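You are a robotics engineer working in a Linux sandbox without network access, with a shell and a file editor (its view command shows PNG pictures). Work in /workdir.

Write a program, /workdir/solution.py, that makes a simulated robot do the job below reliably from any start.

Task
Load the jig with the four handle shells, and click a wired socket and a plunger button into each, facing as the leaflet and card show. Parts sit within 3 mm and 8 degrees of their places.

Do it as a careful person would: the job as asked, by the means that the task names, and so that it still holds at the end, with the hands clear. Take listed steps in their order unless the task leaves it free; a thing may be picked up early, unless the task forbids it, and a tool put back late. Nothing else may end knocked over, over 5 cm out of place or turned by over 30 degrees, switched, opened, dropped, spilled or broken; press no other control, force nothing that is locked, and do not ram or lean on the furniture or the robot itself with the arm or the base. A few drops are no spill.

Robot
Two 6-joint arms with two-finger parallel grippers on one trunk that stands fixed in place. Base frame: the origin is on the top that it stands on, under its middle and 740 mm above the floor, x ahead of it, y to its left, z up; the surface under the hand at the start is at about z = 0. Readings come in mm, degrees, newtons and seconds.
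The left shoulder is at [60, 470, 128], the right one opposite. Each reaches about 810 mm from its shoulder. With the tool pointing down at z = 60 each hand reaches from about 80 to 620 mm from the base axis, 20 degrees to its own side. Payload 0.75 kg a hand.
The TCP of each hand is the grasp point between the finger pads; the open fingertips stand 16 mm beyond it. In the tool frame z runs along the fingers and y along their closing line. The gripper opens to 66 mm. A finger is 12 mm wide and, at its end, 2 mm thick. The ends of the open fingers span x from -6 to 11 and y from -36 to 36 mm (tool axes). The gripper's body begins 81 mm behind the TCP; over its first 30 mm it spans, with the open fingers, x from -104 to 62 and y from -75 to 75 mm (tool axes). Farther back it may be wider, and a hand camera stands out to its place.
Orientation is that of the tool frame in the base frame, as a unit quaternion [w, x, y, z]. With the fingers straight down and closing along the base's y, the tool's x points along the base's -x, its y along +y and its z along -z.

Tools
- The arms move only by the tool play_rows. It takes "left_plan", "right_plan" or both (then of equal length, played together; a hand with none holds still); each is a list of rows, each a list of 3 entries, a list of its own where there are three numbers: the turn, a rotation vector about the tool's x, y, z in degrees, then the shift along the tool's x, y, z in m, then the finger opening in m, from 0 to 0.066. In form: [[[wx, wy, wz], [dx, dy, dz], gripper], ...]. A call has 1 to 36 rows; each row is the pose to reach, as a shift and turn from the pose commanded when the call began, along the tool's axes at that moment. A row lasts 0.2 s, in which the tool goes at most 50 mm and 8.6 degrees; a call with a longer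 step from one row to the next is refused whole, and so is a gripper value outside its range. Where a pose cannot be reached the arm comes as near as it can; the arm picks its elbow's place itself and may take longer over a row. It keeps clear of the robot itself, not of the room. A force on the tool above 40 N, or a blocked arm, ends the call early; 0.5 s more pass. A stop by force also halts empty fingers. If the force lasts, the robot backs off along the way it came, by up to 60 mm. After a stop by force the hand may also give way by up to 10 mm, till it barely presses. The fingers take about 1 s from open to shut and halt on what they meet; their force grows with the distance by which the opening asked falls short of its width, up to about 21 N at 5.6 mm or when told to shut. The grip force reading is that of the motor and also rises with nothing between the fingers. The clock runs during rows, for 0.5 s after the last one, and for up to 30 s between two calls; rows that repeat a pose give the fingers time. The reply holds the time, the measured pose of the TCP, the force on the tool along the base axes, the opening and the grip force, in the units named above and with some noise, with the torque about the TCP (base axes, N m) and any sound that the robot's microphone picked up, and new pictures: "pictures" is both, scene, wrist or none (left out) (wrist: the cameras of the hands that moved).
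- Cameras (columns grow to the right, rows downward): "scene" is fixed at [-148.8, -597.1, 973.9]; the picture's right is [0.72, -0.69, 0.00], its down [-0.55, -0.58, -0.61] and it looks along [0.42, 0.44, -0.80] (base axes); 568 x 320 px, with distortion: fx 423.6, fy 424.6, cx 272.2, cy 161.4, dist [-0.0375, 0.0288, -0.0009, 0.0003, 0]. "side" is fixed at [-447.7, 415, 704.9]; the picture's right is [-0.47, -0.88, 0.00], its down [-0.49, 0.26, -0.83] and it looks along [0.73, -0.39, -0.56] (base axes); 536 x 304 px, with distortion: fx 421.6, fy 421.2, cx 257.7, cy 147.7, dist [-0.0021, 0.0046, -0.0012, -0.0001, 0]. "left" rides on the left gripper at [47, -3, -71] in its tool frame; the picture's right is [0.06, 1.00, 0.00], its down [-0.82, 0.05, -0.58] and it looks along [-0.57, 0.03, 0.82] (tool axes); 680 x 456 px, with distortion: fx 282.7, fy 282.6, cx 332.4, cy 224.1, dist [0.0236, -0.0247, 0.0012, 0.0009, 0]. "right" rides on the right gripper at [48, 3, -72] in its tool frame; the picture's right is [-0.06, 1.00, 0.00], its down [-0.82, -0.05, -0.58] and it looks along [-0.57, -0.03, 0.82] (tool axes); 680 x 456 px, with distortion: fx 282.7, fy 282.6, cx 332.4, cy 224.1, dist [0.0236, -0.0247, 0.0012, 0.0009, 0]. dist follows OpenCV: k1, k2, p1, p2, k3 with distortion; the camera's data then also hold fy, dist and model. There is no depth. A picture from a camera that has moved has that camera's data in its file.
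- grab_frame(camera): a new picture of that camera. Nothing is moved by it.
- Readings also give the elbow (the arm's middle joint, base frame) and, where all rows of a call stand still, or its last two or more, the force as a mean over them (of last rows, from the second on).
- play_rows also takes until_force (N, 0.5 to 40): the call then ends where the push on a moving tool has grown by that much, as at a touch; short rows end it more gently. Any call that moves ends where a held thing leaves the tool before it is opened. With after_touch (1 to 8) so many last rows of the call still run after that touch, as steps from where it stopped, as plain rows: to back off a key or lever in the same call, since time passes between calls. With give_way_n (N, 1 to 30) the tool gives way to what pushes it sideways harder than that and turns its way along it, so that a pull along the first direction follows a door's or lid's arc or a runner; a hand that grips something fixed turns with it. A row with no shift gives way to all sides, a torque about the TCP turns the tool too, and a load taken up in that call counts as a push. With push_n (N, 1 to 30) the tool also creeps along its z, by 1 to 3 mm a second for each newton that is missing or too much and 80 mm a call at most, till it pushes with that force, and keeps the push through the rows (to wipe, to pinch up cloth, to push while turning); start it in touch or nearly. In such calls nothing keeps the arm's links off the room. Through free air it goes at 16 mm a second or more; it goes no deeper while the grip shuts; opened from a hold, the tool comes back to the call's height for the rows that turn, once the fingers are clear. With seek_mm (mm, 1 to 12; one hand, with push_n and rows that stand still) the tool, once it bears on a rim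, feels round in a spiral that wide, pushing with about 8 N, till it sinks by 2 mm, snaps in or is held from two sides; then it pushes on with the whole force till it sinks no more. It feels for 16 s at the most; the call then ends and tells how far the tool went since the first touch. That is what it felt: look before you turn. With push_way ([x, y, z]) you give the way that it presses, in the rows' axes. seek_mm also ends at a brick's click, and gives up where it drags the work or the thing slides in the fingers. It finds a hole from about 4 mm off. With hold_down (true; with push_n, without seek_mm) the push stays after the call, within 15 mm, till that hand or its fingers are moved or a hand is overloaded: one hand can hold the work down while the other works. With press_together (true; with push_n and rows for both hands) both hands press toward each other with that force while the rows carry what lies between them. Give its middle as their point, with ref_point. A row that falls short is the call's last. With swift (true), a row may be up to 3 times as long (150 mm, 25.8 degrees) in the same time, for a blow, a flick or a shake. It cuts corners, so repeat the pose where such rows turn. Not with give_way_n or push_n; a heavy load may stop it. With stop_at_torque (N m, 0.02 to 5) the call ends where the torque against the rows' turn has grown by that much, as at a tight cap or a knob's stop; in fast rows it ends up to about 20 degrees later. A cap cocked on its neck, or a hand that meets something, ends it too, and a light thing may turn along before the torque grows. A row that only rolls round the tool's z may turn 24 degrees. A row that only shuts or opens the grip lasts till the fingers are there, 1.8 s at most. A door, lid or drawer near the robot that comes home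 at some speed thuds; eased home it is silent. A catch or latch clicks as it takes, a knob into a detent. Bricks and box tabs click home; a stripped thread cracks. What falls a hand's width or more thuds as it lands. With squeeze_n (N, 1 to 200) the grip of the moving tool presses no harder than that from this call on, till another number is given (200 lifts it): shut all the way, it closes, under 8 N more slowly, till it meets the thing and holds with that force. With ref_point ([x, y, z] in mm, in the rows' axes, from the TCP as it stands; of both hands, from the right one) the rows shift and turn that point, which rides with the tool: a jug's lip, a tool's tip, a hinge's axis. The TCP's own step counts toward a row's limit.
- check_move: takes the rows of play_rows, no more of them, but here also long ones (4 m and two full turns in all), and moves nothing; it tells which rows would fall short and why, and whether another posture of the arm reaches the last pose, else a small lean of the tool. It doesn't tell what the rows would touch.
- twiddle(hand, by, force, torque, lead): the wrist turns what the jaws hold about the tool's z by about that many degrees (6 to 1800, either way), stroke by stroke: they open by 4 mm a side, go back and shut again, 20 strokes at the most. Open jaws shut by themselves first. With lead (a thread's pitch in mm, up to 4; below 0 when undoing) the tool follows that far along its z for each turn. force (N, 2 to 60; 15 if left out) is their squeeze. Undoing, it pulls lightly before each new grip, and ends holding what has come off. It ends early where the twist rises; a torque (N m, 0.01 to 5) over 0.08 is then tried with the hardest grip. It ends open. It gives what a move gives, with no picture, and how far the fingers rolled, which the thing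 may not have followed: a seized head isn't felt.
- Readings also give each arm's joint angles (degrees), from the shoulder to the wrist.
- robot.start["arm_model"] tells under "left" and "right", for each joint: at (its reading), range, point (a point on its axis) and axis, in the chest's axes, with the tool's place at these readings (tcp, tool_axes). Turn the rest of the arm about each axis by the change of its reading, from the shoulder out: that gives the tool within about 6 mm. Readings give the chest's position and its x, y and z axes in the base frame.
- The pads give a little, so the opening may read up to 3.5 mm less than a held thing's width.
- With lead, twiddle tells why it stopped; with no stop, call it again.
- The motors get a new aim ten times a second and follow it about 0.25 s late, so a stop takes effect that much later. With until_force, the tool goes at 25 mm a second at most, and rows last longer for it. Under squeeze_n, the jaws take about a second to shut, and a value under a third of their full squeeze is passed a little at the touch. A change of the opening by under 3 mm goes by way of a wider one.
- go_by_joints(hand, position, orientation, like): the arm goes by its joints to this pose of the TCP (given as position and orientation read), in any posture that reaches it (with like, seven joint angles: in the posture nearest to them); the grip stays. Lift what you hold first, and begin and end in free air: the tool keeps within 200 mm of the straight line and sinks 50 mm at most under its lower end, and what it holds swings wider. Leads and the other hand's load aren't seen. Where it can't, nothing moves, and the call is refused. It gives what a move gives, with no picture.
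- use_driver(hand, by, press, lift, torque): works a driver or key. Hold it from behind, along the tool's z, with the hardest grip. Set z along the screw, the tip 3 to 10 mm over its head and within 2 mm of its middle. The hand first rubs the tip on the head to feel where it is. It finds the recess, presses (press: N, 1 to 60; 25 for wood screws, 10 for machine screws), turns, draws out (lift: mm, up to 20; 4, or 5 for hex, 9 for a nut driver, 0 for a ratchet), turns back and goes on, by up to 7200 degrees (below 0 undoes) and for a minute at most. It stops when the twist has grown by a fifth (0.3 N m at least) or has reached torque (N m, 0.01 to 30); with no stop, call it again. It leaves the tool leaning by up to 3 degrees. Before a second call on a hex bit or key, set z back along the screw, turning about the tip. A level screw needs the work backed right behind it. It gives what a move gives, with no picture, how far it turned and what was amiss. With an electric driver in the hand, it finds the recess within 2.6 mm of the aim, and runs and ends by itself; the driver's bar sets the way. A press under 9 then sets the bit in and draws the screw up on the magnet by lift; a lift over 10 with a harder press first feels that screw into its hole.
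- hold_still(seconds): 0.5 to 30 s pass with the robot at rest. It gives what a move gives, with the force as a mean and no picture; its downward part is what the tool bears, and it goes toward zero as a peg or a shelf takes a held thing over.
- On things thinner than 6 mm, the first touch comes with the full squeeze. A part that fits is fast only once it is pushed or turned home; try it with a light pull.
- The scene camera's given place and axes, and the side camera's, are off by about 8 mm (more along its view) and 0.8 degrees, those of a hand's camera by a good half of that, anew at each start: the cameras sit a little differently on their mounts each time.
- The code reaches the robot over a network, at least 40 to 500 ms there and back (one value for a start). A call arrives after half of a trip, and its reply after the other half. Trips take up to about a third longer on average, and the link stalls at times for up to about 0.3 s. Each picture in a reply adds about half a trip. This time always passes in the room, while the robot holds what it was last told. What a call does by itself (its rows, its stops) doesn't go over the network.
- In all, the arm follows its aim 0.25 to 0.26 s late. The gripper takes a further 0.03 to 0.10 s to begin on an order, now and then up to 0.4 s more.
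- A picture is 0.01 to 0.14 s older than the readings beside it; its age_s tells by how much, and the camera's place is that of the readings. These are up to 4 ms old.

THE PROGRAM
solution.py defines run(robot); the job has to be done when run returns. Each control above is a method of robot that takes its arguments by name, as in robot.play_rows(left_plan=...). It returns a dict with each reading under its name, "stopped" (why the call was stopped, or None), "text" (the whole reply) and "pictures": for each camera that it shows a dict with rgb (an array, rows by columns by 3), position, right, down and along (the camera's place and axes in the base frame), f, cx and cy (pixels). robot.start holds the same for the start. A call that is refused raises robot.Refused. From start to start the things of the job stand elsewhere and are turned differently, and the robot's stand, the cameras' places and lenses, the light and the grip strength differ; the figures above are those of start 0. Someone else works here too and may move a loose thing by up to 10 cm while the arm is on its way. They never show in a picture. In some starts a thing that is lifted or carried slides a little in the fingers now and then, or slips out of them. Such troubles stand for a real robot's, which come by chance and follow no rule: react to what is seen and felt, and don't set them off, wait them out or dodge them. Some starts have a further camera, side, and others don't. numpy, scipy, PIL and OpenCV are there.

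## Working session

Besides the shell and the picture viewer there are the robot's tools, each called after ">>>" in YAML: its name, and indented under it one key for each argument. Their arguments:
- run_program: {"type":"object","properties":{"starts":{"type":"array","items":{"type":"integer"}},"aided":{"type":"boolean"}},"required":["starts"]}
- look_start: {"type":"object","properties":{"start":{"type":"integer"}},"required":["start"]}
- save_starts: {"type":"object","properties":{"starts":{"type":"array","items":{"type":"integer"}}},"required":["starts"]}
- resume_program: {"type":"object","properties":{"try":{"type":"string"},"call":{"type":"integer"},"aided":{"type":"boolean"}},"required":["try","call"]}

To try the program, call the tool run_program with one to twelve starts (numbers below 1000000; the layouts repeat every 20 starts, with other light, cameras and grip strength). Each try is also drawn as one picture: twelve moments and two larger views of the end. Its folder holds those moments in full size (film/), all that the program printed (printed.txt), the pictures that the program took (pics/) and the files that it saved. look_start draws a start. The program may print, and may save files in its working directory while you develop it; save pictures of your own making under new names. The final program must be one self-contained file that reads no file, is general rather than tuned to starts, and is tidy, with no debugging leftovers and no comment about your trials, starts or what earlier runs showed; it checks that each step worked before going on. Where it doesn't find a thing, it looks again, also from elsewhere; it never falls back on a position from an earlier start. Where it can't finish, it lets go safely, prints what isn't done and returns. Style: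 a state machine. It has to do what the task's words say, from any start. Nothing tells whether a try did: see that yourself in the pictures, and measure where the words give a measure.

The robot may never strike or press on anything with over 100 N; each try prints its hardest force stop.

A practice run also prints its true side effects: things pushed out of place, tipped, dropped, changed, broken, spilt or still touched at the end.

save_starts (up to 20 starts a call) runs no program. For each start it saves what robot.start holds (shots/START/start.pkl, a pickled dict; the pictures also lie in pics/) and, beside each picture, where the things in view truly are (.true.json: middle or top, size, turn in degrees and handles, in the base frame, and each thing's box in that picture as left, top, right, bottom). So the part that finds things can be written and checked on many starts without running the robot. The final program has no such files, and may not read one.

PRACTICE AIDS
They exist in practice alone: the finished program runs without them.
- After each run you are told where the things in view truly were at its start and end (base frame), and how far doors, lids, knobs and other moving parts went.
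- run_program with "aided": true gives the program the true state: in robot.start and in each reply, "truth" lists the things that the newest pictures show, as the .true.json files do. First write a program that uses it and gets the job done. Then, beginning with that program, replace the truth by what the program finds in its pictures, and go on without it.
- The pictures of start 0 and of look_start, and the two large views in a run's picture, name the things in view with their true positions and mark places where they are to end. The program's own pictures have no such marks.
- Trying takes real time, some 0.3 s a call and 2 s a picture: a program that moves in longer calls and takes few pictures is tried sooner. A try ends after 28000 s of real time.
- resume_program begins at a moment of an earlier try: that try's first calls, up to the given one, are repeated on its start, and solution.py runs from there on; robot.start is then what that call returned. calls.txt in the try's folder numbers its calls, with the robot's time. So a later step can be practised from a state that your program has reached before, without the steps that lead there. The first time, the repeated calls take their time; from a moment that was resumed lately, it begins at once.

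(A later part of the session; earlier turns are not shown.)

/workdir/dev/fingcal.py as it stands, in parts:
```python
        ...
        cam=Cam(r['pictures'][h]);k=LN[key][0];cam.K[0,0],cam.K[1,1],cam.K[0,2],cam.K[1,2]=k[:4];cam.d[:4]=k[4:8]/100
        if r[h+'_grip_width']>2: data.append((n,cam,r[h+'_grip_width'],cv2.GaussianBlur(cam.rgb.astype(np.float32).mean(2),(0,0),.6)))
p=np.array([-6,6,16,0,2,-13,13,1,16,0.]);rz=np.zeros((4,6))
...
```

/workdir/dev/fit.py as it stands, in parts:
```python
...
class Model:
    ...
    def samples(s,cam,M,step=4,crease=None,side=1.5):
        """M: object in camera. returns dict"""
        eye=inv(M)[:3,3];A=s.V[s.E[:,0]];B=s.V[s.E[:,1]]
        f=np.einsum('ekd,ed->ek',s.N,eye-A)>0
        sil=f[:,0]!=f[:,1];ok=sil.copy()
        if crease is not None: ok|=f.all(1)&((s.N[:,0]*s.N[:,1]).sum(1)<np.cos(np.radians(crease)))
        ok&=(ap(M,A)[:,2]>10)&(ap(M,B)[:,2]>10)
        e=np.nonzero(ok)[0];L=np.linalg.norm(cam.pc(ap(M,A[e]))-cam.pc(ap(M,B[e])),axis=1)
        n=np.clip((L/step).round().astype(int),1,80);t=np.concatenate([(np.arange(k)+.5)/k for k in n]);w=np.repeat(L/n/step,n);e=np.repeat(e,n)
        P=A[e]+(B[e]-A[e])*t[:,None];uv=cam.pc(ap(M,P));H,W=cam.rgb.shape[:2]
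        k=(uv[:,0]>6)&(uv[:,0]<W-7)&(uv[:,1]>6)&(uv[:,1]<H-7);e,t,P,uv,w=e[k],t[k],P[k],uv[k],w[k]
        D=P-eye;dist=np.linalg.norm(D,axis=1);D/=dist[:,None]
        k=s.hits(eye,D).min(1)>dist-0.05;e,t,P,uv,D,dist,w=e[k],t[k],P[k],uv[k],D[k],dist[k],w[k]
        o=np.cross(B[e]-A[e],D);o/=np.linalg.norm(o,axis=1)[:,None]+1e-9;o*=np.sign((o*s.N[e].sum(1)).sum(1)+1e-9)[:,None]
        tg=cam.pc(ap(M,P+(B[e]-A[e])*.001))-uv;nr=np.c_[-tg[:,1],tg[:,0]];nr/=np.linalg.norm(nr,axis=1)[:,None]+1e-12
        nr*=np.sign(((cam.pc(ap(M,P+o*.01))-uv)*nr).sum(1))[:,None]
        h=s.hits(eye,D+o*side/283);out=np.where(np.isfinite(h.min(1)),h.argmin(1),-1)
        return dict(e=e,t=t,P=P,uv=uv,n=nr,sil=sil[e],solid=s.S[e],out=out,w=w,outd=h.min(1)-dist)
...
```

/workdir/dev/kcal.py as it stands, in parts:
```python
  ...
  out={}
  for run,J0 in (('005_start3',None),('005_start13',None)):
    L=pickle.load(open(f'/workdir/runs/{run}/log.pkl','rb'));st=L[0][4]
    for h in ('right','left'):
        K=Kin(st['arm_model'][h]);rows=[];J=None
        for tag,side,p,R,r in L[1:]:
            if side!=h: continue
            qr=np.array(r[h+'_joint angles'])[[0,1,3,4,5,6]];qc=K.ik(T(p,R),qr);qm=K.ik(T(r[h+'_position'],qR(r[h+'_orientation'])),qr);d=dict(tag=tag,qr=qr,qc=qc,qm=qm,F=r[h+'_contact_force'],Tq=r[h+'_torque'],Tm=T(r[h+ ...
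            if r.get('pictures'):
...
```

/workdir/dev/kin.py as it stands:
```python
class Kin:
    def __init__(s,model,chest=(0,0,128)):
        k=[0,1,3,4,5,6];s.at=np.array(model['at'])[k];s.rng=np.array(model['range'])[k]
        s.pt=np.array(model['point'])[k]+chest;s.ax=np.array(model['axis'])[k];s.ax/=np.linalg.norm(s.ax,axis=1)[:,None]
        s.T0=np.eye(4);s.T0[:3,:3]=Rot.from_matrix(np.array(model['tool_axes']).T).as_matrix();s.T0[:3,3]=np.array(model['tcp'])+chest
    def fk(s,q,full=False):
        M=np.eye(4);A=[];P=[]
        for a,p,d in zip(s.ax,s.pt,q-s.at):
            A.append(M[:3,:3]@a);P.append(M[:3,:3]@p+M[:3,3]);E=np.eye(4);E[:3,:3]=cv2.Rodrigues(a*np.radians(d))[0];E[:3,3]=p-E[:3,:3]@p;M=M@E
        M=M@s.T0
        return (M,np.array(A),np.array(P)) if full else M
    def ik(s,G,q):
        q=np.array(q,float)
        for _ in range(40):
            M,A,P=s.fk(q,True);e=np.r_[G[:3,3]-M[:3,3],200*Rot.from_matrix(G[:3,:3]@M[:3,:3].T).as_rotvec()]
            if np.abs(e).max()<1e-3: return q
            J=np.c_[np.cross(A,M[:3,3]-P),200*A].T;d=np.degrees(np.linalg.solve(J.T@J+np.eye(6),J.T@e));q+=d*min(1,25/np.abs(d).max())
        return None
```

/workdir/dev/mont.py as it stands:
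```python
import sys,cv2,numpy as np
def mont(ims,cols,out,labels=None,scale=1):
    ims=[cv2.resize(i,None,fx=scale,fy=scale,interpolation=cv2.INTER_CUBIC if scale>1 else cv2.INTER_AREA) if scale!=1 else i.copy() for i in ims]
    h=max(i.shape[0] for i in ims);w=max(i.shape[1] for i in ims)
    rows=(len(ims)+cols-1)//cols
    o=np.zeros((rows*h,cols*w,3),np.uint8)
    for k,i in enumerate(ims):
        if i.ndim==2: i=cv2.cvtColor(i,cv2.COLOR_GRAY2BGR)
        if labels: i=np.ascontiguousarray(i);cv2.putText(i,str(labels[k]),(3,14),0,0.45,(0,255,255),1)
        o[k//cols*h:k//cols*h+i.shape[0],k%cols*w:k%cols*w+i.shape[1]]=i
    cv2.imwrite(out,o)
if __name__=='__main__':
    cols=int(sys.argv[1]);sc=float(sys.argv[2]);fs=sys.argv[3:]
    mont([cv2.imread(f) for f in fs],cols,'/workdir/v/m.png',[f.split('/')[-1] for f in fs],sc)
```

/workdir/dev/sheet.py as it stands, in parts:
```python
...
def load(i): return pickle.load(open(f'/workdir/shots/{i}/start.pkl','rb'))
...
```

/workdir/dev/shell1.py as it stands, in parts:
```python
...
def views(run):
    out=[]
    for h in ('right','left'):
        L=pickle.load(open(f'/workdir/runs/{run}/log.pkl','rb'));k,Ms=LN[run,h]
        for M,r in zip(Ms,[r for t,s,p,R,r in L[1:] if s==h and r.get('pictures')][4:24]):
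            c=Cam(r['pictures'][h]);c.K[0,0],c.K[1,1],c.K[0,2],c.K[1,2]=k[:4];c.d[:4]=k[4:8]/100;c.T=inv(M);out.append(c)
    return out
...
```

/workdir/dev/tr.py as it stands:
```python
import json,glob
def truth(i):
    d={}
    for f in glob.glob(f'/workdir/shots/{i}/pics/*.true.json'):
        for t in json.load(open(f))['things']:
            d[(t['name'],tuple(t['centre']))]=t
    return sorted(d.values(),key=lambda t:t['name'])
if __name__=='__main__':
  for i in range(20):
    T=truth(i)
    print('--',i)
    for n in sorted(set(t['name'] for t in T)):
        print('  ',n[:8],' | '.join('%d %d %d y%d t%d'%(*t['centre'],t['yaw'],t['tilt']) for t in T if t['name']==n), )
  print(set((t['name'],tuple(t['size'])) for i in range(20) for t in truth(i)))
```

View /workdir/v/m.png

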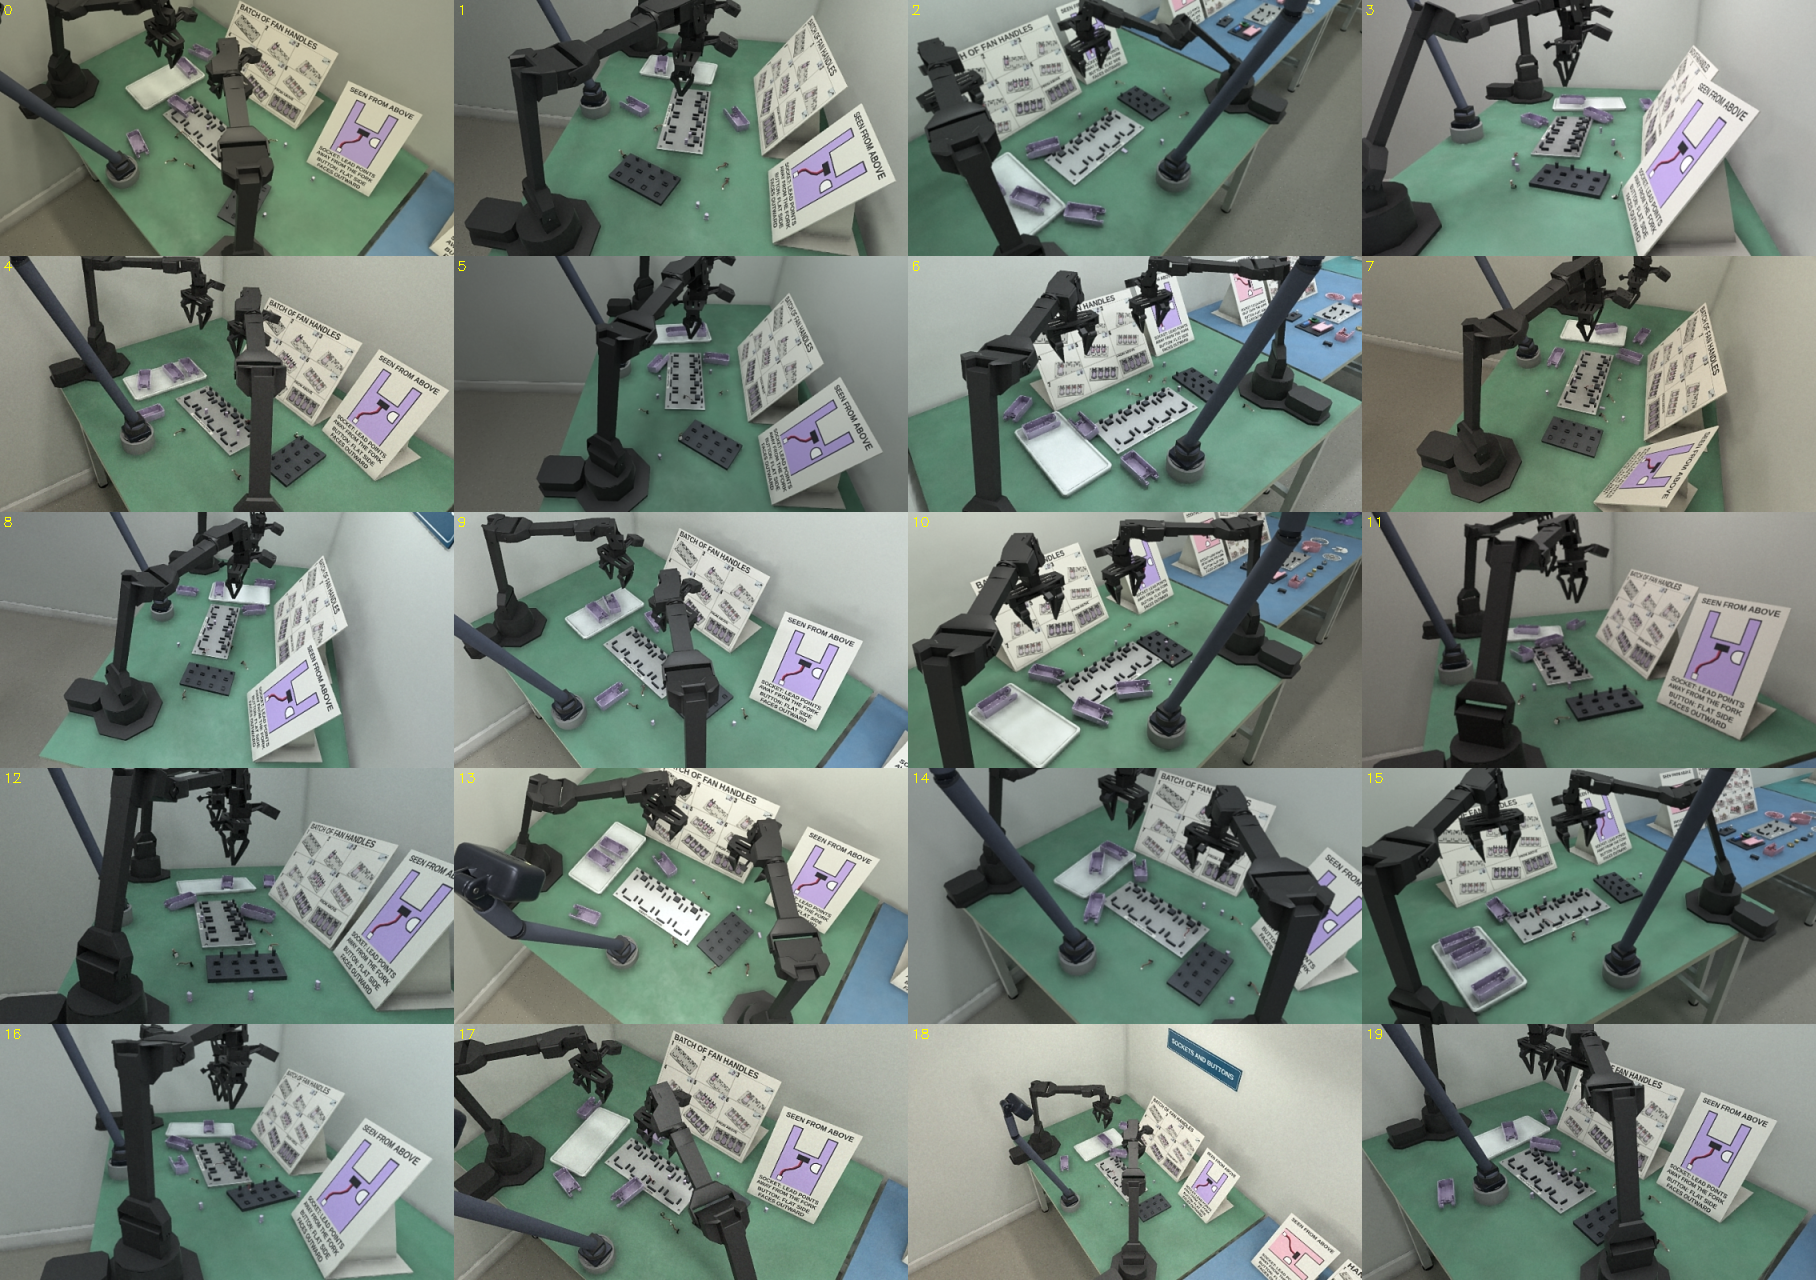

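```bash
cd /workdir/dev; python - <<'E'
from kcal import *
D=pickle.load(open('kcal.pkl','rb'))
kv,rows=D['005_start13','right']
R=[d for d in rows if d['tag'].startswith('st')]
for a,b in zip(R[1:50],R[2:51]):
    print(b['tag'],'dc',(b['qc']-a['qc'])[[0,1,2,3,4]],'dm',(b['qm']-a['qm'])[:5],'e',(b['qm']-b['qc'])[:5])
import tr
o=[]
for i in range(20):
    for t in tr.truth(i):
        if t['name'] in('handle shell','wired socket','plunger button'):
            c=np.array(t['centre']);s=np.array([60,470*np.sign(c[1])]);o.append((round(np.linalg.norm(c[:2]-s)),round(np.linalg.norm(c[:2])),i,t['name'][:6],t['centre']))
print(sorted(o)[:6]);print(sorted(o)[-4:]);print(sorted(o,key=lambda t:t[1])[:8])
E
```

```text
st0 dc [-0.2   0.2  -0.34 -0.    0.13] dm [-0.15  0.23 -0.14 -0.01  0.17] e [ 0.12 -0.53  0.08 -0.35  0.12]
st0 dc [-0.2   0.2  -0.34 -0.    0.14] dm [-0.18  0.26 -0.19 -0.12  0.13] e [ 0.15 -0.48  0.23 -0.47  0.12]
st0 dc [-0.2   0.2  -0.34 -0.    0.14] dm [-0.15  0.25 -0.38  0.    0.13] e [ 0.2  -0.43  0.19 -0.47  0.11]
st0 dc [-0.2   0.21 -0.35 -0.    0.14] dm [-0.18  0.24 -0.35  0.    0.1 ] e [ 0.22 -0.39  0.18 -0.47  0.07]
st0 dc [-0.2   0.21 -0.35 -0.    0.14] dm [-0.32  0.19 -0.4   0.    0.21] e [ 0.1  -0.41  0.13 -0.47  0.14]
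st0 dc [ 0.2  -0.21  0.35  0.   -0.14] dm [-0.04  0.08 -0.08 -0.   -0.  ] e [-0.15 -0.11 -0.3  -0.47  0.28]
st0 dc [ 0.2  -0.21  0.35  0.   -0.14] dm [ 0.15  0.04 -0.05  0.1   0.07] e [-0.2   0.13 -0.69 -0.36  0.48]
st0 dc [ 0.2  -0.2   0.34  0.   -0.14] dm [ 0.23 -0.11  0.41 -0.06 -0.21] e [-0.17  0.23 -0.62 -0.42  0.41]
st0 dc [ 0.2  -0.2   0.34  0.   -0.14] dm [ 0.26  0.04  0.37 -0.02 -0.15] e [-0.12  0.47 -0.59 -0.44  0.4 ]
st0 dc [ 0.2  -0.2   0.34  0.   -0.13] dm [ 0.15  0.07  0.    0.1  -0.01] e [-0.17  0.74 -0.92 -0.34  0.52]
st0 dc [ 0.21 -0.2   0.33  0.   -0.13] dm [ 0.33  0.03  0.59 -0.13 -0.16] e [-0.05  0.96 -0.66 -0.47  0.49]
st0 dc [ 0.21 -0.2   0.33  0.   -0.13] dm [ 0.15 -0.04  0.31  0.05 -0.11] e [-0.1   1.12 -0.68 -0.42  0.51]
st0 dc [ 0.21 -0.2   0.32  0.   -0.13] dm [ 0.25 -0.02  0.34  0.05 -0.17] e [-0.05  1.3  -0.66 -0.38  0.47]
st0 dc [ 0.21 -0.19  0.32  0.   -0.13] dm [ 0.19  0.    0.26 -0.01 -0.  ] e [-0.07  1.5  -0.73 -0.38  0.6 ]
st0 dc [ 0.21 -0.19  0.32  0.   -0.13] dm [ 0.23 -0.06  0.47 -0.11 -0.2 ] e [-0.05  1.63 -0.58 -0.49  0.52]
st0 dc [ 0.21 -0.19  0.31  0.   -0.12] dm [ 0.13 -0.05  0.15  0.   -0.09] e [-0.13  1.76 -0.74 -0.49  0.55]
st0 dc [ 0.21 -0.19  0.31  0.   -0.12] dm [ 0.27 -0.21  0.32  0.06 -0.2 ] e [-0.07  1.74 -0.73 -0.43  0.47]
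st0 dc [-0.21  0.19 -0.31 -0.    0.12] dm [-0.01 -0.02  0.02 -0.    0.  ] e [ 0.13  1.53 -0.41 -0.43  0.35]
st0 dc [-0.21  0.19 -0.31 -0.    0.12] dm [-0.17  0.07 -0.18  0.1   0.16] e [ 0.17  1.41 -0.27 -0.32  0.39]
st0 dc [-0.21  0.19 -0.32 -0.    0.13] dm [-0.14 -0.05  0.   -0.11 -0.01] e [ 0.23  1.17  0.05 -0.43  0.26]
st0 dc [-0.21  0.19 -0.32 -0.    0.13] dm [-0.2  -0.08 -0.02  0.05  0.  ] e [ 0.24  0.89  0.35 -0.38  0.13]
st0 dc [-0.21  0.2  -0.32 -0.    0.13] dm [-0.11  0.   -0.27  0.01  0.01] e [ 0.34  0.7   0.4  -0.37  0.01]
st0 dc [-0.21  0.2  -0.33 -0.    0.13] dm [-0.22  0.03 -0.3  -0.05  0.12] e [ 0.32  0.53  0.43 -0.42 -0.  ]
st1 dc [ 0.12  0.35 -0.58  0.    0.23] dm [-0.03 -0.02 -0.58 -0.03  0.19] e [ 0.17  0.16  0.43 -0.45 -0.04]
st1 dc [ 0.12  0.35 -0.59  0.    0.24] dm [ 0.04  0.06 -0.95 -0.03  0.48] e [ 0.09 -0.13  0.06 -0.48  0.2 ]
st1 dc [ 0.12  0.35 -0.59  0.    0.24] dm [ 0.09  0.16 -0.49  0.01  0.07] e [ 0.06 -0.32  0.16 -0.47  0.03]
st1 dc [ 0.11  0.36 -0.6   0.    0.24] dm [ 0.01  0.2  -0.45  0.    0.25] e [-0.05 -0.47  0.31 -0.47  0.04]
st1 dc [ 0.11  0.36 -0.6   0.    0.24] dm [ 0.04  0.45 -0.66  0.    0.21] e [-0.12 -0.38  0.25 -0.47  0.01]
st1 dc [ 0.11  0.36 -0.61  0.    0.25] dm [ 0.11  0.4  -0.62  0.    0.22] e [-0.12 -0.34  0.24 -0.47 -0.03]
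st1 dc [-0.11 -0.36  0.61 -0.   -0.25] dm [ 0.01  0.02 -0.03  0.    0.01] e [-0.    0.04 -0.4  -0.47  0.23]
st1 dc [-0.11 -0.36  0.6  -0.   -0.24] dm [ 0.03 -0.01  0.39 -0.01 -0.13] e [ 0.15  0.38 -0.61 -0.48  0.35]
st1 dc [-0.11 -0.36  0.6  -0.   -0.24] dm [ 0.01  0.03  0.47  0.03 -0.08] e [ 0.27  0.77 -0.74 -0.45  0.51]
st1 dc [-0.12 -0.35  0.59 -0.   -0.24] dm [-0.16 -0.05  0.64 -0.01 -0.33] e [ 0.23  1.07 -0.69 -0.46  0.42]
st1 dc [-0.12 -0.35  0.59 -0.   -0.24] dm [-0.16 -0.01  0.76  0.07 -0.18] e [ 0.18  1.4  -0.51 -0.39  0.47]
st1 dc [-0.12 -0.35  0.58 -0.   -0.23] dm [-0.13 -0.09  0.63  0.04 -0.38] e [ 0.17  1.66 -0.46 -0.35  0.32]
st1 dc [-0.12 -0.35  0.57 -0.   -0.23] dm [-0.03 -0.2   0.4  -0.06 -0.1 ] e [ 0.25  1.81 -0.63 -0.41  0.45]
st1 dc [-0.12 -0.34  0.57 -0.   -0.23] dm [-0.07 -0.23  0.45 -0.   -0.22] e [ 0.3   1.92 -0.75 -0.41  0.45]
st1 dc [-0.12 -0.34  0.56 -0.   -0.22] dm [-0.15 -0.4   0.52  0.05 -0.22] e [ 0.27  1.85 -0.79 -0.35  0.46]
st1 dc [-0.12 -0.34  0.56 -0.   -0.22] dm [-0.05 -0.23  0.37 -0.   -0.14] e [ 0.34  1.96 -0.99 -0.36  0.55]
st1 dc [-0.12 -0.34  0.55 -0.   -0.22] dm [-0.27 -0.38  0.63 -0.01 -0.26] e [ 0.19  1.92 -0.91 -0.36  0.51]
st1 dc [-0.12 -0.33  0.55 -0.   -0.21] dm [-0.15 -0.47  0.69 -0.   -0.22] e [ 0.17  1.78 -0.77 -0.37  0.5 ]
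st1 dc [ 0.12  0.33 -0.55  0.    0.21] dm [-0.03 -0.09  0.13  0.06 -0.14] e [ 0.02  1.36 -0.09 -0.31  0.15]
st1 dc [ 0.12  0.34 -0.55  0.    0.22] dm [-0.    0.01 -0.06 -0.    0.05] e [-0.11  1.04  0.4  -0.31 -0.02]
st1 dc [ 0.12  0.34 -0.56  0.    0.22] dm [ 0.2  -0.   -0.5  -0.08  0.19] e [-0.02  0.7   0.46 -0.39 -0.05]
st1 dc [ 0.12  0.34 -0.56  0.    0.22] dm [ 0.13 -0.09 -0.69 -0.07  0.21] e [-0.01  0.26  0.34 -0.46 -0.06]
st1 dc [ 0.12  0.34 -0.57  0.    0.23] dm [ 0.07 -0.07 -0.3   0.02  0.12] e [-0.06 -0.15  0.6  -0.44 -0.17]
st1 dc [ 0.12  0.35 -0.57  0.    0.23] dm [ 0.25  0.21 -0.92 -0.04  0.55] e [ 0.07 -0.29  0.26 -0.48  0.15]
st2 dc [ 0.   -0.2  -0.45 -0.    0.65] dm [ 0.03 -0.03 -0.57  0.    0.59] e [ 0.1  -0.11  0.14 -0.48  0.09]
st2 dc [ 0.   -0.19 -0.46 -0.    0.66] dm [-0.06 -0.05 -0.24  0.1   0.34] e [ 0.05  0.04  0.37 -0.38 -0.22]
[(137, 337, 6, 'wired ', [46.0, -334.0, 2.0]), (148, 437, 5, 'plunge', [188.0, -395.0, 10.0]), (150, 409, 14, 'plunge', [173.0, -371.0, 10.0]), (154, 506, 19, 'wired ', [214.0, -458.0, 2.0]), (155, 452, 12, 'plunge', [201.0, -405.0, 10.0]), (176, 401, 13, 'wired ', [191.0, -353.0, 2.0])]
[(608, 476, 17, 'wired ', [475.0, 25.0, 2.0]), (611, 476, 1, 'handle', [475.0, 22.0, 14.0]), (621, 468, 3, 'plunge', [468.0, 2.0, 10.0]), (631, 488, 9, 'plunge', [488.0, 7.0, 10.0])]
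[(384, 113, 4, 'handle', [74.0, 86.0, 14.0]), (442, 113, 7, 'handle', [109.0, 31.0, 14.0]), (411, 116, 0, 'handle', [99.0, 61.0, 14.0]), (367, 122, 6, 'handle', [65.0, 103.0, 14.0]), (376, 123, 19, 'plunge', [79.0, -94.0, 10.0]), (428, 128, 19, 'handle', [-104.0, 75.0, 14.0]), (440, 130, 4, 'wired ', [125.0, -35.0, 2.0]), (449, 132, 1, 'handle', [129.0, 26.0, 14.0])]
```

```bash
mkdir -p /workdir/src; cd /workdir/src
cat > a_geometry.py <<'E'
"""Load the jig with four handle shells and click a socket and a button into each.

Lengths are in mm, angles in degrees, and poses are 4x4 matrices. The hand cameras are
calibrated on the jig and on the fingers, things are located by fitting the edges of their
models, and a state machine takes each part from where it lies to its place.
"""
import copy
import functools
import itertools

import cv2
import numpy as np
from scipy import ndimage
from scipy.spatial import ConvexHull
from scipy.spatial.transform import Rotation

# --------------------------------------------------------------------------- geometry

X, Y, Z = np.eye(3)
inv = np.linalg.inv


def norm(v):
    return np.linalg.norm(v, axis=-1)


def unit(v):
    return v / (norm(v)[..., None] + 1e-12)


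def move(x=0.0, y=0.0, z=0.0):
    """Translations; arrays give a stack of poses."""
    xyz = np.stack(np.broadcast_arrays(x, y, z), -1)
    poses = np.tile(np.eye(4), xyz.shape[:-1] + (1, 1))
    poses[..., :3, 3] = xyz
    return poses


def turn(axis, angle):
    """Rotations about a unit axis; arrays give a stack of poses."""
    vectors = np.radians(np.asarray(angle, float))[..., None] * axis
    poses = np.tile(np.eye(4), vectors.shape[:-1] + (1, 1))
    matrices = Rotation.from_rotvec(vectors.reshape(-1, 3)).as_matrix()
    poses[..., :3, :3] = matrices.reshape(vectors.shape + (3,))
    return poses


def nudge(twist):
    """The pose with the given shift (first three numbers) and rotation vector."""
    twist = np.asarray(twist, float)
    poses = turn(twist[..., 3:], 1.0)
    poses[..., :3, 3] = twist[..., :3]
    return poses


def twist_of(poses):
    vectors = Rotation.from_matrix(poses[..., :3, :3].reshape(-1, 3, 3)).as_rotvec()
    shifts = poses[..., :3, 3]
    return np.concatenate([shifts, np.degrees(vectors).reshape(shifts.shape)], -1)


def frame(origin, axes):
    """The pose with this origin and these (nearly orthonormal) x, y and z axes."""
    pose = move(*origin)
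    pose[:3, :3] = Rotation.from_matrix(np.array(axes, float).T).as_matrix()
    return pose


def apply(poses, points):
    points = np.asarray(points, float)
    if points.ndim == 1:
        return poses[..., :3, :3] @ points + poses[..., :3, 3]
    return points @ np.swapaxes(poses[..., :3, :3], -1, -2) + poses[..., None, :3, 3]


def angle_between(a, b):
    trace = (a[..., :3, :3] * b[..., :3, :3]).sum((-1, -2))
    return np.degrees(np.arccos(np.clip((trace - 1) / 2, -1, 1)))


def yaw_of(pose):
    return np.degrees(np.arctan2(pose[..., 1, 0], pose[..., 0, 0]))


def tilt_of(pose):
    return np.degrees(np.arccos(np.clip(pose[..., 2, 2], -1, 1)))


def combinations(*values):
    return [v.ravel() for v in np.meshgrid(*values, indexing="ij")]


def box(x0, x1, y0, y1, z0, z1):
    return np.array(list(itertools.product((x0, x1), (y0, y1), (z0, z1))), float)


def prism(outline, z0, z1):
    return np.array([[x, y, z] for x, y in outline for z in (z0, z1)], float)


def arc(x, y, radius, first=0, last=330, count=12):
    angles = np.radians(np.linspace(first, last, count))
    return np.c_[x + radius * np.cos(angles), y + radius * np.sin(angles)]


def mirrored(points):
    return points * [1, -1, 1]


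class Body:
    """A rigid thing: a union of convex solids, each given as (corners, material)."""

    def __init__(self, solids):
        self.solids = solids
        self.corners = np.vstack([corners for corners, _ in solids])
        self.centre = (self.corners.min(0) + self.corners.max(0)) / 2
        self.materials = np.array([material for _, material in solids])
        planes, ends, normals, owners, self.triangles = [], [], [], [], []
        for index, (corners, _) in enumerate(solids):
            hull = ConvexHull(corners)
            faces = hull.equations
            planes.append(faces[np.unique(faces.round(4) + 0.0, axis=0, return_index=True)[1]])
            self.triangles += list(corners[hull.simplices])
            for i, (triangle, neighbours) in enumerate(zip(hull.simplices, hull.neighbors)):
                for opposite, j in enumerate(neighbours):
                    if j > i and np.abs(faces[i] - faces[j]).max() > 1e-4:
                        ends.append(corners[np.delete(triangle, opposite)])
                        normals.append([faces[i, :3], faces[j, :3]])
                        owners.append(index)
        self.ends, self.normals, self.owners = np.array(ends), np.array(normals), np.array(owners)
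        self.planes = planes
        self.hubs = np.array([(c.min(0) + c.max(0)) / 2 for c, _ in solids])
        self.radii = np.array([norm(c - hub).max() for (c, _), hub in zip(solids, self.hubs)])

    def cast(self, eye, rays):
        """Distance, solid and surface normal at which unit rays from eye enter the body."""
        depth = np.full(len(rays), np.inf)
        solid = np.full(len(rays), -1)
        normal = np.zeros((len(rays), 3))
        hubs = self.hubs - eye
        near = (hubs ** 2).sum(1)[:, None] - (hubs @ rays.T) ** 2 < self.radii[:, None] ** 2
        for index in np.nonzero(near.any(1))[0]:
            planes, which = self.planes[index], np.nonzero(near[index])[0]
            slope = rays[which] @ planes[:, :3].T + 1e-12
            reach = -(planes[:, :3] @ eye + planes[:, 3]) / slope
            entries = np.where(slope < 0, reach, -np.inf)
            entry, leave = entries.max(1), np.where(slope > 0, reach, np.inf).min(1)
            first = (entry < leave) & (leave > 0) & (entry < depth[which])
            depth[which[first]], solid[which[first]] = entry[first], index
            normal[which[first]] = planes[entries[first].argmax(1), :3]
        return depth, solid, normal

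    @functools.lru_cache(maxsize=64)
    def skin(self, spacing):
        """Points that cover the surface, at most spacing apart."""
        points = []
        for triangle in self.triangles:
            sides = norm(triangle - np.roll(triangle, 1, 0))
            a, b, c = np.roll(triangle, -(sides.argmax() + 1), 0)
            u, v = combinations(*[np.linspace(0, 1, int(norm(end - a) / spacing) + 2)
                                  for end in (b, c)])
            keep = u + v <= 1.0001
            points += [a + u[keep, None] * (b - a) + v[keep, None] * (c - a),
                       np.linspace(b, c, int(norm(c - b) / spacing) + 2)]
        points = np.vstack(points)
        return points[np.unique((points / spacing * 2).round(), axis=0, return_index=True)[1]]


E
cat > b_models.py <<'E'
# --------------------------------------------------------------------------- models

OPEN_AIR, BLACK, WHITE, PURPLE, RED, METAL = range(6)
# The way in which each material's colour stands out from what is around it.
SIGNATURES = np.array([[0, 0, 0], [-1, -1, -1], [1, 1, 1], [1.5, -3, 1.5], [3, -2.4, -0.6],
                       [0, 0, 0]], np.float32) / 3

PLATE_TOP = 10.0
NEST_YS = (-108.0, -36.0, 36.0, 108.0)


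def chamfered(corners, axis, sides):
    """A box whose top edges are chamfered on the given sides along an axis."""
    for side in sides:
        along = corners[:, axis] * side
        top = (corners[:, 2] == corners[:, 2].max()) & (along == along.max())
        shoulders = corners[top] - 3 * Z
        corners = corners.copy()
        corners[top, axis] -= 2 * side
        corners = np.vstack([corners, shoulders])
    return corners


def make_jig():
    """Origin: on the plate's top, amid the nests; x points the way of the forks."""
    sides = [chamfered(box(-50, -28, 22.6, 28.6, 0, 9), 1, [-1]),
             chamfered(box(16, 38, 22.6, 28.6, 0, 9), 1, [-1]),
             chamfered(box(53.1, 59.1, 13, 24, 0, 15), 0, [-1])]
    nest = [chamfered(box(-59.1, -53.1, -16, 16, 0, 9), 0, [1]),
            chamfered(box(32, 50, -11, 11, 0, 10), 1, [1, -1])]
    nest += sides + [mirrored(block) for block in sides]
    return Body([(box(-72.8, 64.8, -153, 153, -PLATE_TOP, 0), WHITE)]
                + [(block + y * Y, BLACK) for y in NEST_YS for block in nest])


TIP = np.array([3.6, 0.0, 15.7])


def finger(opening, back):
    """One finger in the tool frame, from its tip to the section at z = back."""
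    tip = box(-1.4, 8.6, -0.08, 1.55, TIP[2], TIP[2])
    middle = box(-14.1, 15.7, 3.45, 17.5, -20, -20)
    section = tip + (middle - tip) * (back - TIP[2]) / (-20 - TIP[2])
    return np.vstack([tip[::2], section[::2]]) + opening / 2 * Y


@functools.lru_cache(maxsize=64)
def fingers(opening):
    one = finger(opening, -30)
    return Body([(one, BLACK), (mirrored(one), BLACK)])


JIG = make_jig()


E
cat > c_vision.py <<'E'
# --------------------------------------------------------------------------- pictures

class View:
    """A picture with its camera. For a hand camera, pose follows the calibration."""

    def __init__(self, picture, arm=None, opening=None):
        self.rgb = picture["rgb"]
        self.image = cv2.GaussianBlur(self.rgb.astype(np.float32), (0, 0), 0.6)
        self.focal = np.array([picture["f"], picture.get("fy", picture["f"])])
        self.middle = np.array([picture["cx"], picture["cy"]]) - 0.5
        self.lens = np.array(picture.get("dist", np.zeros(5)), float)
        self.pose = frame(picture["position"], [picture[k] for k in ("right", "down", "along")])
        self.arm, self.opening = arm, opening
        self.free = np.zeros(self.rgb.shape[:2], np.uint8)
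        self.free[3:-3, 3:-3] = 1
        if arm is not None:
            self.joints = arm.inverse(self.pose @ inv(arm.told_mount))
            self.update()

    def update(self):
        self.pose = self.arm.tool_at(self.joints) @ self.arm.mount
        self.free[3:-3, 3:-3] = 1
        covered = np.zeros_like(self.free)
        for solid in (finger(self.opening, -42), box(-60, 20, 2, 70, -62, -42) + self.opening / 2 * Y):
            for corners in (solid, mirrored(solid)):
                inside = apply(inv(self.arm.mount), corners)
                pixels = inside[:, :2] / np.maximum(inside[:, 2:], 3) * self.focal + self.middle
                cv2.fillConvexPoly(covered, cv2.convexHull(pixels.round().astype(np.int32)), 1)
        self.free[cv2.dilate(covered, np.ones((7, 7), np.uint8)) > 0] = 0

    def placed(self, pose):
        """The same picture with the camera's pose given in another frame."""
        other = copy.copy(self)
        other.pose = pose
        return other

    @property
    def eye(self):
        return self.pose[:3, 3]

    def project(self, inside):
        """Pixels of points given in the camera's own frame."""
        depth = np.maximum(inside[..., 2], 1e-3)
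        x, y = inside[..., 0] / depth, inside[..., 1] / depth
        k1, k2, p1, p2 = self.lens[:4]
        r = np.minimum(x * x + y * y, 2.6)
        gain = 1 + k1 * r + k2 * r * r
        bent = np.stack([x * gain + 2 * p1 * x * y + p2 * (r + 2 * x * x),
                         y * gain + 2 * p2 * x * y + p1 * (r + 2 * y * y)], -1)
        return np.clip(bent * self.focal + self.middle, -9000, 9000)

    def pixels(self, points):
        return self.project(apply(inv(self.pose), points))

    def rays(self, pixels):
        matrix = np.r_[np.c_[np.diag(self.focal), self.middle], [Z]]
        flat = cv2.undistortPoints(np.array(pixels, float).reshape(-1, 1, 2), matrix, self.lens)
        return unit(np.c_[flat[:, 0], np.ones(len(flat))] @ self.pose[:3, :3].T)

    def on_level(self, pixels, z):
        rays = self.rays(pixels)
        return self.eye + rays * ((z - self.eye[2]) / np.minimum(rays[:, 2:], -1e-3))

    def shows(self, pixels):
        return lookup(self.free, pixels) > 0


def lookup(image, pixels):
    """Nearest-pixel values; beyond the border the border's."""
    columns = np.clip(pixels[..., 0] + 0.5, 0, image.shape[1] - 1).astype(int)
    rows = np.clip(pixels[..., 1] + 0.5, 0, image.shape[0] - 1).astype(int)
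    return image[rows, columns]


def sample(image, pixels):
    """Interpolated values at a two-dimensional array of pixels."""
    return cv2.remap(image, pixels.astype(np.float32), None, cv2.INTER_LINEAR,
                     borderMode=cv2.BORDER_REPLICATE)


class Edges:
    """Points on the edges of a body that a view should show.

    screens are (body, pose) pairs that may hide some of them.
    """

    def __init__(self, body, pose, view, screens=(), step=4.0):
        to_camera = inv(view.pose) @ pose
        eye = inv(to_camera)[:3, 3]
        facing = np.einsum("ekd,ed->ek", body.normals, eye - body.ends[:, 0]) > 0
        sharp = (body.normals[:, 0] * body.normals[:, 1]).sum(1) < 0.6
        inside = apply(to_camera, body.ends)
        which = np.nonzero(((facing[:, 0] != facing[:, 1]) | (facing.all(1) & sharp))
                           & (inside[..., 2] > 8).any(1))[0]
        ends = view.project(inside[which])
        lengths = np.minimum(norm(ends[:, 0] - ends[:, 1]), 150 * step) / step
        counts = np.maximum(lengths.round().astype(int), 1)
        share = (np.arange(counts.sum()) - np.repeat(counts.cumsum() - counts, counts) + 0.5)
        share /= np.repeat(counts, counts)
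        edge, self.weights = np.repeat(which, counts), np.repeat(lengths / counts, counts)
        self.along = body.ends[edge, 1] - body.ends[edge, 0]
        self.points = body.ends[edge, 0] + self.along * share[:, None]
        self.outward = body.normals[edge].sum(1)
        self.pixels = view.project(apply(to_camera, self.points))
        self.keep(view.shows(self.pixels) & (self.weights > 0.1))

        distance, rays = norm(self.points - eye), unit(self.points - eye)
        across = unit(np.cross(self.along, rays))
        across *= np.where((across * self.outward).sum(1) < 0, -1, 1)[:, None]
        ahead = view.project(apply(to_camera, self.points + 0.01 * unit(self.along))) - self.pixels
        aside = view.project(apply(to_camera, self.points + 0.01 * across)) - self.pixels
        self.normals = unit(ahead[:, ::-1] * [-1, 1])
        self.normals *= np.sign((self.normals * aside).sum(1))[:, None]
        probes = unit(np.vstack([rays - across * 0.001, rays + across * 0.003, rays]))
        depth, solid, normal = [a.reshape(3, len(rays), *a.shape[1:]) for a in body.cast(eye, probes)]
        self.inner, self.outer = np.where(solid[:2] < 0, OPEN_AIR, body.materials[solid[:2]])
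        depth = np.minimum(depth, 1e4)
        self.brink = depth[1] - distance > 2
        real = (self.inner != self.outer) | self.brink | ((normal[0] * normal[1]).sum(1) < 0.75)
        real &= (depth.min(0) > distance - 1.5) & (depth[2] > distance - 0.2) & (solid[0] >= 0)
        for screen, place in screens:
            to_screen = inv(place) @ pose
            hidden = screen.cast(apply(to_screen, eye), probes @ to_screen[:3, :3].T)[0]
            real &= hidden.reshape(3, -1)[[0, 2]].min(0) > distance - 0.3
        self.keep(real)

    def keep(self, which):
        for name, values in list(vars(self).items()):
            setattr(self, name, values[which])
        return self

    def signatures(self):
        """The colour step that is expected from the outer to the inner side of each point."""
        bold = np.isin(self.outer, (BLACK, RED)) & (self.inner != RED)
        steps = np.where(bold[:, None], -SIGNATURES[self.outer], SIGNATURES[self.inner])
        return steps * (self.inner != self.outer)[:, None]

    def search(self, view, reach):
        """How far along its normal each point's edge is seen, and how strong that edge is."""
        if len(self.pixels) == 0:
            return np.zeros(0), np.zeros(0)
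        offsets = np.arange(-reach - 1.25, reach + 1.3, 0.5)
        line = self.pixels[:, None] + self.normals[:, None] * offsets[:, None]
        side = self.normals[:, None, ::-1] * [-1, 1]
        colours = sum(sample(view.image, line + k * side) for k in (-1, 0, 1)) / 3
        steps, offsets = colours[:, :-3] - colours[:, 3:], (offsets[:-3] + offsets[3:]) / 2
        strength = norm(steps) / np.sqrt(3)
        low, mid, high = strength[:, :-2], strength[:, 1:-1], strength[:, 2:]
        right_way = np.einsum("nkc,nc->nk", steps[:, 1:-1], self.signatures()) >= 0
        peaks = np.where((mid >= low) & (mid >= high) & right_way, mid, 0)
        best = (np.sqrt(peaks) * np.exp(-0.5 * (offsets[1:-1] / reach) ** 2)).argmax(1)
        at = np.arange(len(best)), best
        fine = (low[at] - high[at]) / (2 * np.minimum(low[at] - 2 * mid[at] + high[at], -1e-6))
        return offsets[1:-1][best] + 0.5 * np.clip(fine, -1, 1), peaks[at]


class Fit:
    """Fits a body's pose to the edges in some views.

    prior is (pose, spreads along and about the body's axes); select thins out the edges.
    The result is in pose, score (the share of edges found in place), count and information.
    """

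    def __init__(self, body, pose, views, reaches=(6, 4, 2.5, 1.5), prior=None, screens=(),
                 select=None, step=4.0, slack=0.6):
        self.pose, self.score, self.count = pose, 0.0, 0.0
        self.information = np.zeros((6, 6))
        self.views, self.slack = views, slack
        self.anchor, spreads = prior or (pose, (30, 30, 30, 30, 30, 30))
        self.stiffness = 1 / np.array(spreads, float) ** 2
        self.drifts = np.zeros((len(views), 2))
        for reach in reaches:
            matches = []
            for view, drift in zip(views, self.drifts):
                edges = Edges(body, self.pose, view, screens, step)
                if select is not None:
                    edges.keep(select(edges))
                edges.pixels = edges.pixels + drift
                offsets, edges.strength = edges.search(view, reach)
                edges.targets = edges.pixels + edges.normals * offsets[:, None]
                matches.append(edges)
            self.count = sum(edges.weights.sum() for edges in matches)
            if self.count < 4:
                self.score = 0.0
                return
            for _ in range(3):
                self.improve(matches, max(reach / 4, 0.45))

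    def improve(self, matches, scale):
        """One robust Gauss-Newton step. Each view may drift a little in its picture."""
        size = 6 + 2 * len(self.views)
        hessian, gradient, found = np.zeros((size, size)), np.zeros(size), 0.0
        for index, (view, edges) in enumerate(zip(self.views, matches)):
            to_camera = inv(view.pose) @ self.pose
            inside = apply(to_camera, edges.points)
            misses = ((view.project(inside) + self.drifts[index] - edges.targets)
                      * edges.normals).sum(1)
            pull = np.c_[edges.normals, -(edges.normals * inside[:, :2]).sum(1) / inside[:, 2]]
            pull = (pull * view.focal[0] / inside[:, 2:]) @ to_camera[:3, :3]
            rows = np.zeros((len(misses), size))
            rows[:, :3], rows[:, 3:6] = pull, np.radians(np.cross(edges.points, pull))
            rows[:, 6 + 2 * index:8 + 2 * index] = edges.normals
            trust = edges.weights * edges.strength ** 2 / (edges.strength ** 2 + 7 ** 2)
            found += (trust * np.exp(-0.5 * (misses / 0.7) ** 2)).sum()
            weights = trust / (1 + (misses / scale) ** 2) ** 2 / scale ** 2
            hessian += rows.T @ (rows * weights[:, None])
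            gradient += rows.T @ (weights * misses)
        self.score, self.information = found / self.count, hessian[:6, :6].copy()
        springs = np.r_[self.stiffness, np.full(size - 6, self.slack ** -2)]
        stretch = np.r_[twist_of(inv(self.anchor) @ self.pose), self.drifts.ravel()]
        change = -np.linalg.solve(hessian + np.diag(springs), gradient + springs * stretch)
        self.pose = self.pose @ nudge(change[:6])
        self.drifts += change[6:].reshape(-1, 2)


E
cat > d_arm.py <<'E'
# --------------------------------------------------------------------------- arms

DOWN = turn(Y, 180)
LINK_TO_TOOL = turn(Y, 90)
WIDE = 66.0


def pointing(yaw, pitch=0.0, roll=0.0):
    """Tool attitudes: fingers down, closing along y at yaw 0; pitch raises the camera."""
    return turn(Z, yaw) @ DOWN @ turn(Y, pitch) @ turn(X, roll)


class Trouble(Exception):
    """A step did not work; the state machine decides how to go on."""


class Arm:
    """One arm. Joints are azimuth, shoulder, elbow, forearm roll, wrist pitch and spin."""

    LOWEST = np.array([-172, -170, 15, -110, 15, -172.0])
    HIGHEST = np.array([172, -11, 160, 110, 122, 172.0])

    def __init__(self, robot, side):
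        self.robot, self.side = robot, side
        start = robot.start
        model = start["arm_model"][side]
        points = np.array(model["point"]) + start["chest position"]
        tool = frame(np.add(model["tcp"], start["chest position"]), model["tool_axes"])
        self.shoulder = points[1]
        self.links = norm(np.diff([points[1], points[3], points[5], tool[:3, 3]], axis=0))
        self.sign = np.sign(self.shoulder[1])
        self.told_mount = inv(tool) @ View(start["pictures"][side]).pose
        self.mount, self.errors = self.told_mount, np.zeros(6)
        # Where friction leaves each joint, from its command, after a move down or up.
        self.lags = np.array([[0.25, 1.7, 0.45, -0.25, 0.5, 0.5], [-0.12, -0.5, -0.7, -0.4, -0.1, -0.1]])
        self.command, self.heading = self.inverse(tool), np.zeros(6)
        self.opening = WIDE
        self.read(start)

    def chain(self, joints):
        """Poses of the elbow, the wrist and the tool."""
        q = np.moveaxis(joints, -1, 0)
        elbow = move(*self.shoulder) @ turn(Z, q[0]) @ turn(Y, q[1]) @ move(self.links[0])
        wrist = elbow @ turn(Y, q[2]) @ move(self.links[1]) @ turn(X, q[3]) @ turn(Y, q[4])
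        return elbow, wrist, wrist @ move(self.links[2]) @ turn(X, q[5]) @ LINK_TO_TOOL

    def inverse(self, tools):
        upper, fore, hand = self.links
        out = tools[..., :3, 3] - hand * tools[..., :3, 2] - self.shoulder
        azimuth = np.degrees(np.arctan2(out[..., 1], out[..., 0]))
        cosine = (norm(out) ** 2 - upper ** 2 - fore ** 2) / (2 * upper * fore)
        bend = np.arccos(np.clip(cosine, -1, 1))
        raised = np.arctan2(out[..., 2], norm(out[..., :2]))
        raised += np.arctan2(fore * np.sin(bend), upper + fore * np.cos(bend))
        rest = turn(Y, np.degrees(raised - bend)) @ turn(Z, -azimuth) @ tools @ LINK_TO_TOOL.T
        wrist = [np.arctan2(rest[..., 1, 0], -rest[..., 2, 0]),
                 np.arccos(np.clip(rest[..., 0, 0], -1, 1)),
                 np.arctan2(rest[..., 0, 1], rest[..., 0, 2])]
        return np.stack([azimuth, *np.degrees([-raised, bend, *wrist])], -1)

    def tool_at(self, joints):
        """Where the tool truly is at these joint readings."""
        return self.chain(joints + self.errors)[2]

    def joints_for(self, tools):
        return self.inverse(tools) - self.errors

    def room(self, joints):
        """Degrees to the nearest joint limit; negative where the pose is out of reach."""
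        return np.minimum(joints - self.LOWEST, self.HIGHEST - joints).min(-1)

    @property
    def tool(self):
        return self.tool_at(self.joints)

    def read(self, reply):
        w, x, y, z = reply[self.side + "_orientation"]
        axes = Rotation.from_quat([x, y, z, w]).as_matrix().T
        self.joints = self.inverse(frame(reply[self.side + "_position"], axes))
        self.width = reply[self.side + "_grip_width"]
        self.reply = reply

    def rows_through(self, commands):
        """As many of the commands as one call can take, as rows."""
        poses = self.chain(np.vstack([self.command, commands[:34]]))[2]
        twists = twist_of(inv(poses[0]) @ poses[1:])
        twists = twists[np.cumsum(norm(twists[:, 3:]) > 100) == 0]
        return [[t[3:].tolist(), (t[:3] / 1000).tolist(), self.opening / 1000] for t in twists]

    def subdivide(self, commands, stride):
        """Joint commands from the present one through the given ones, one row apart."""
        knots = np.vstack([self.command, commands])
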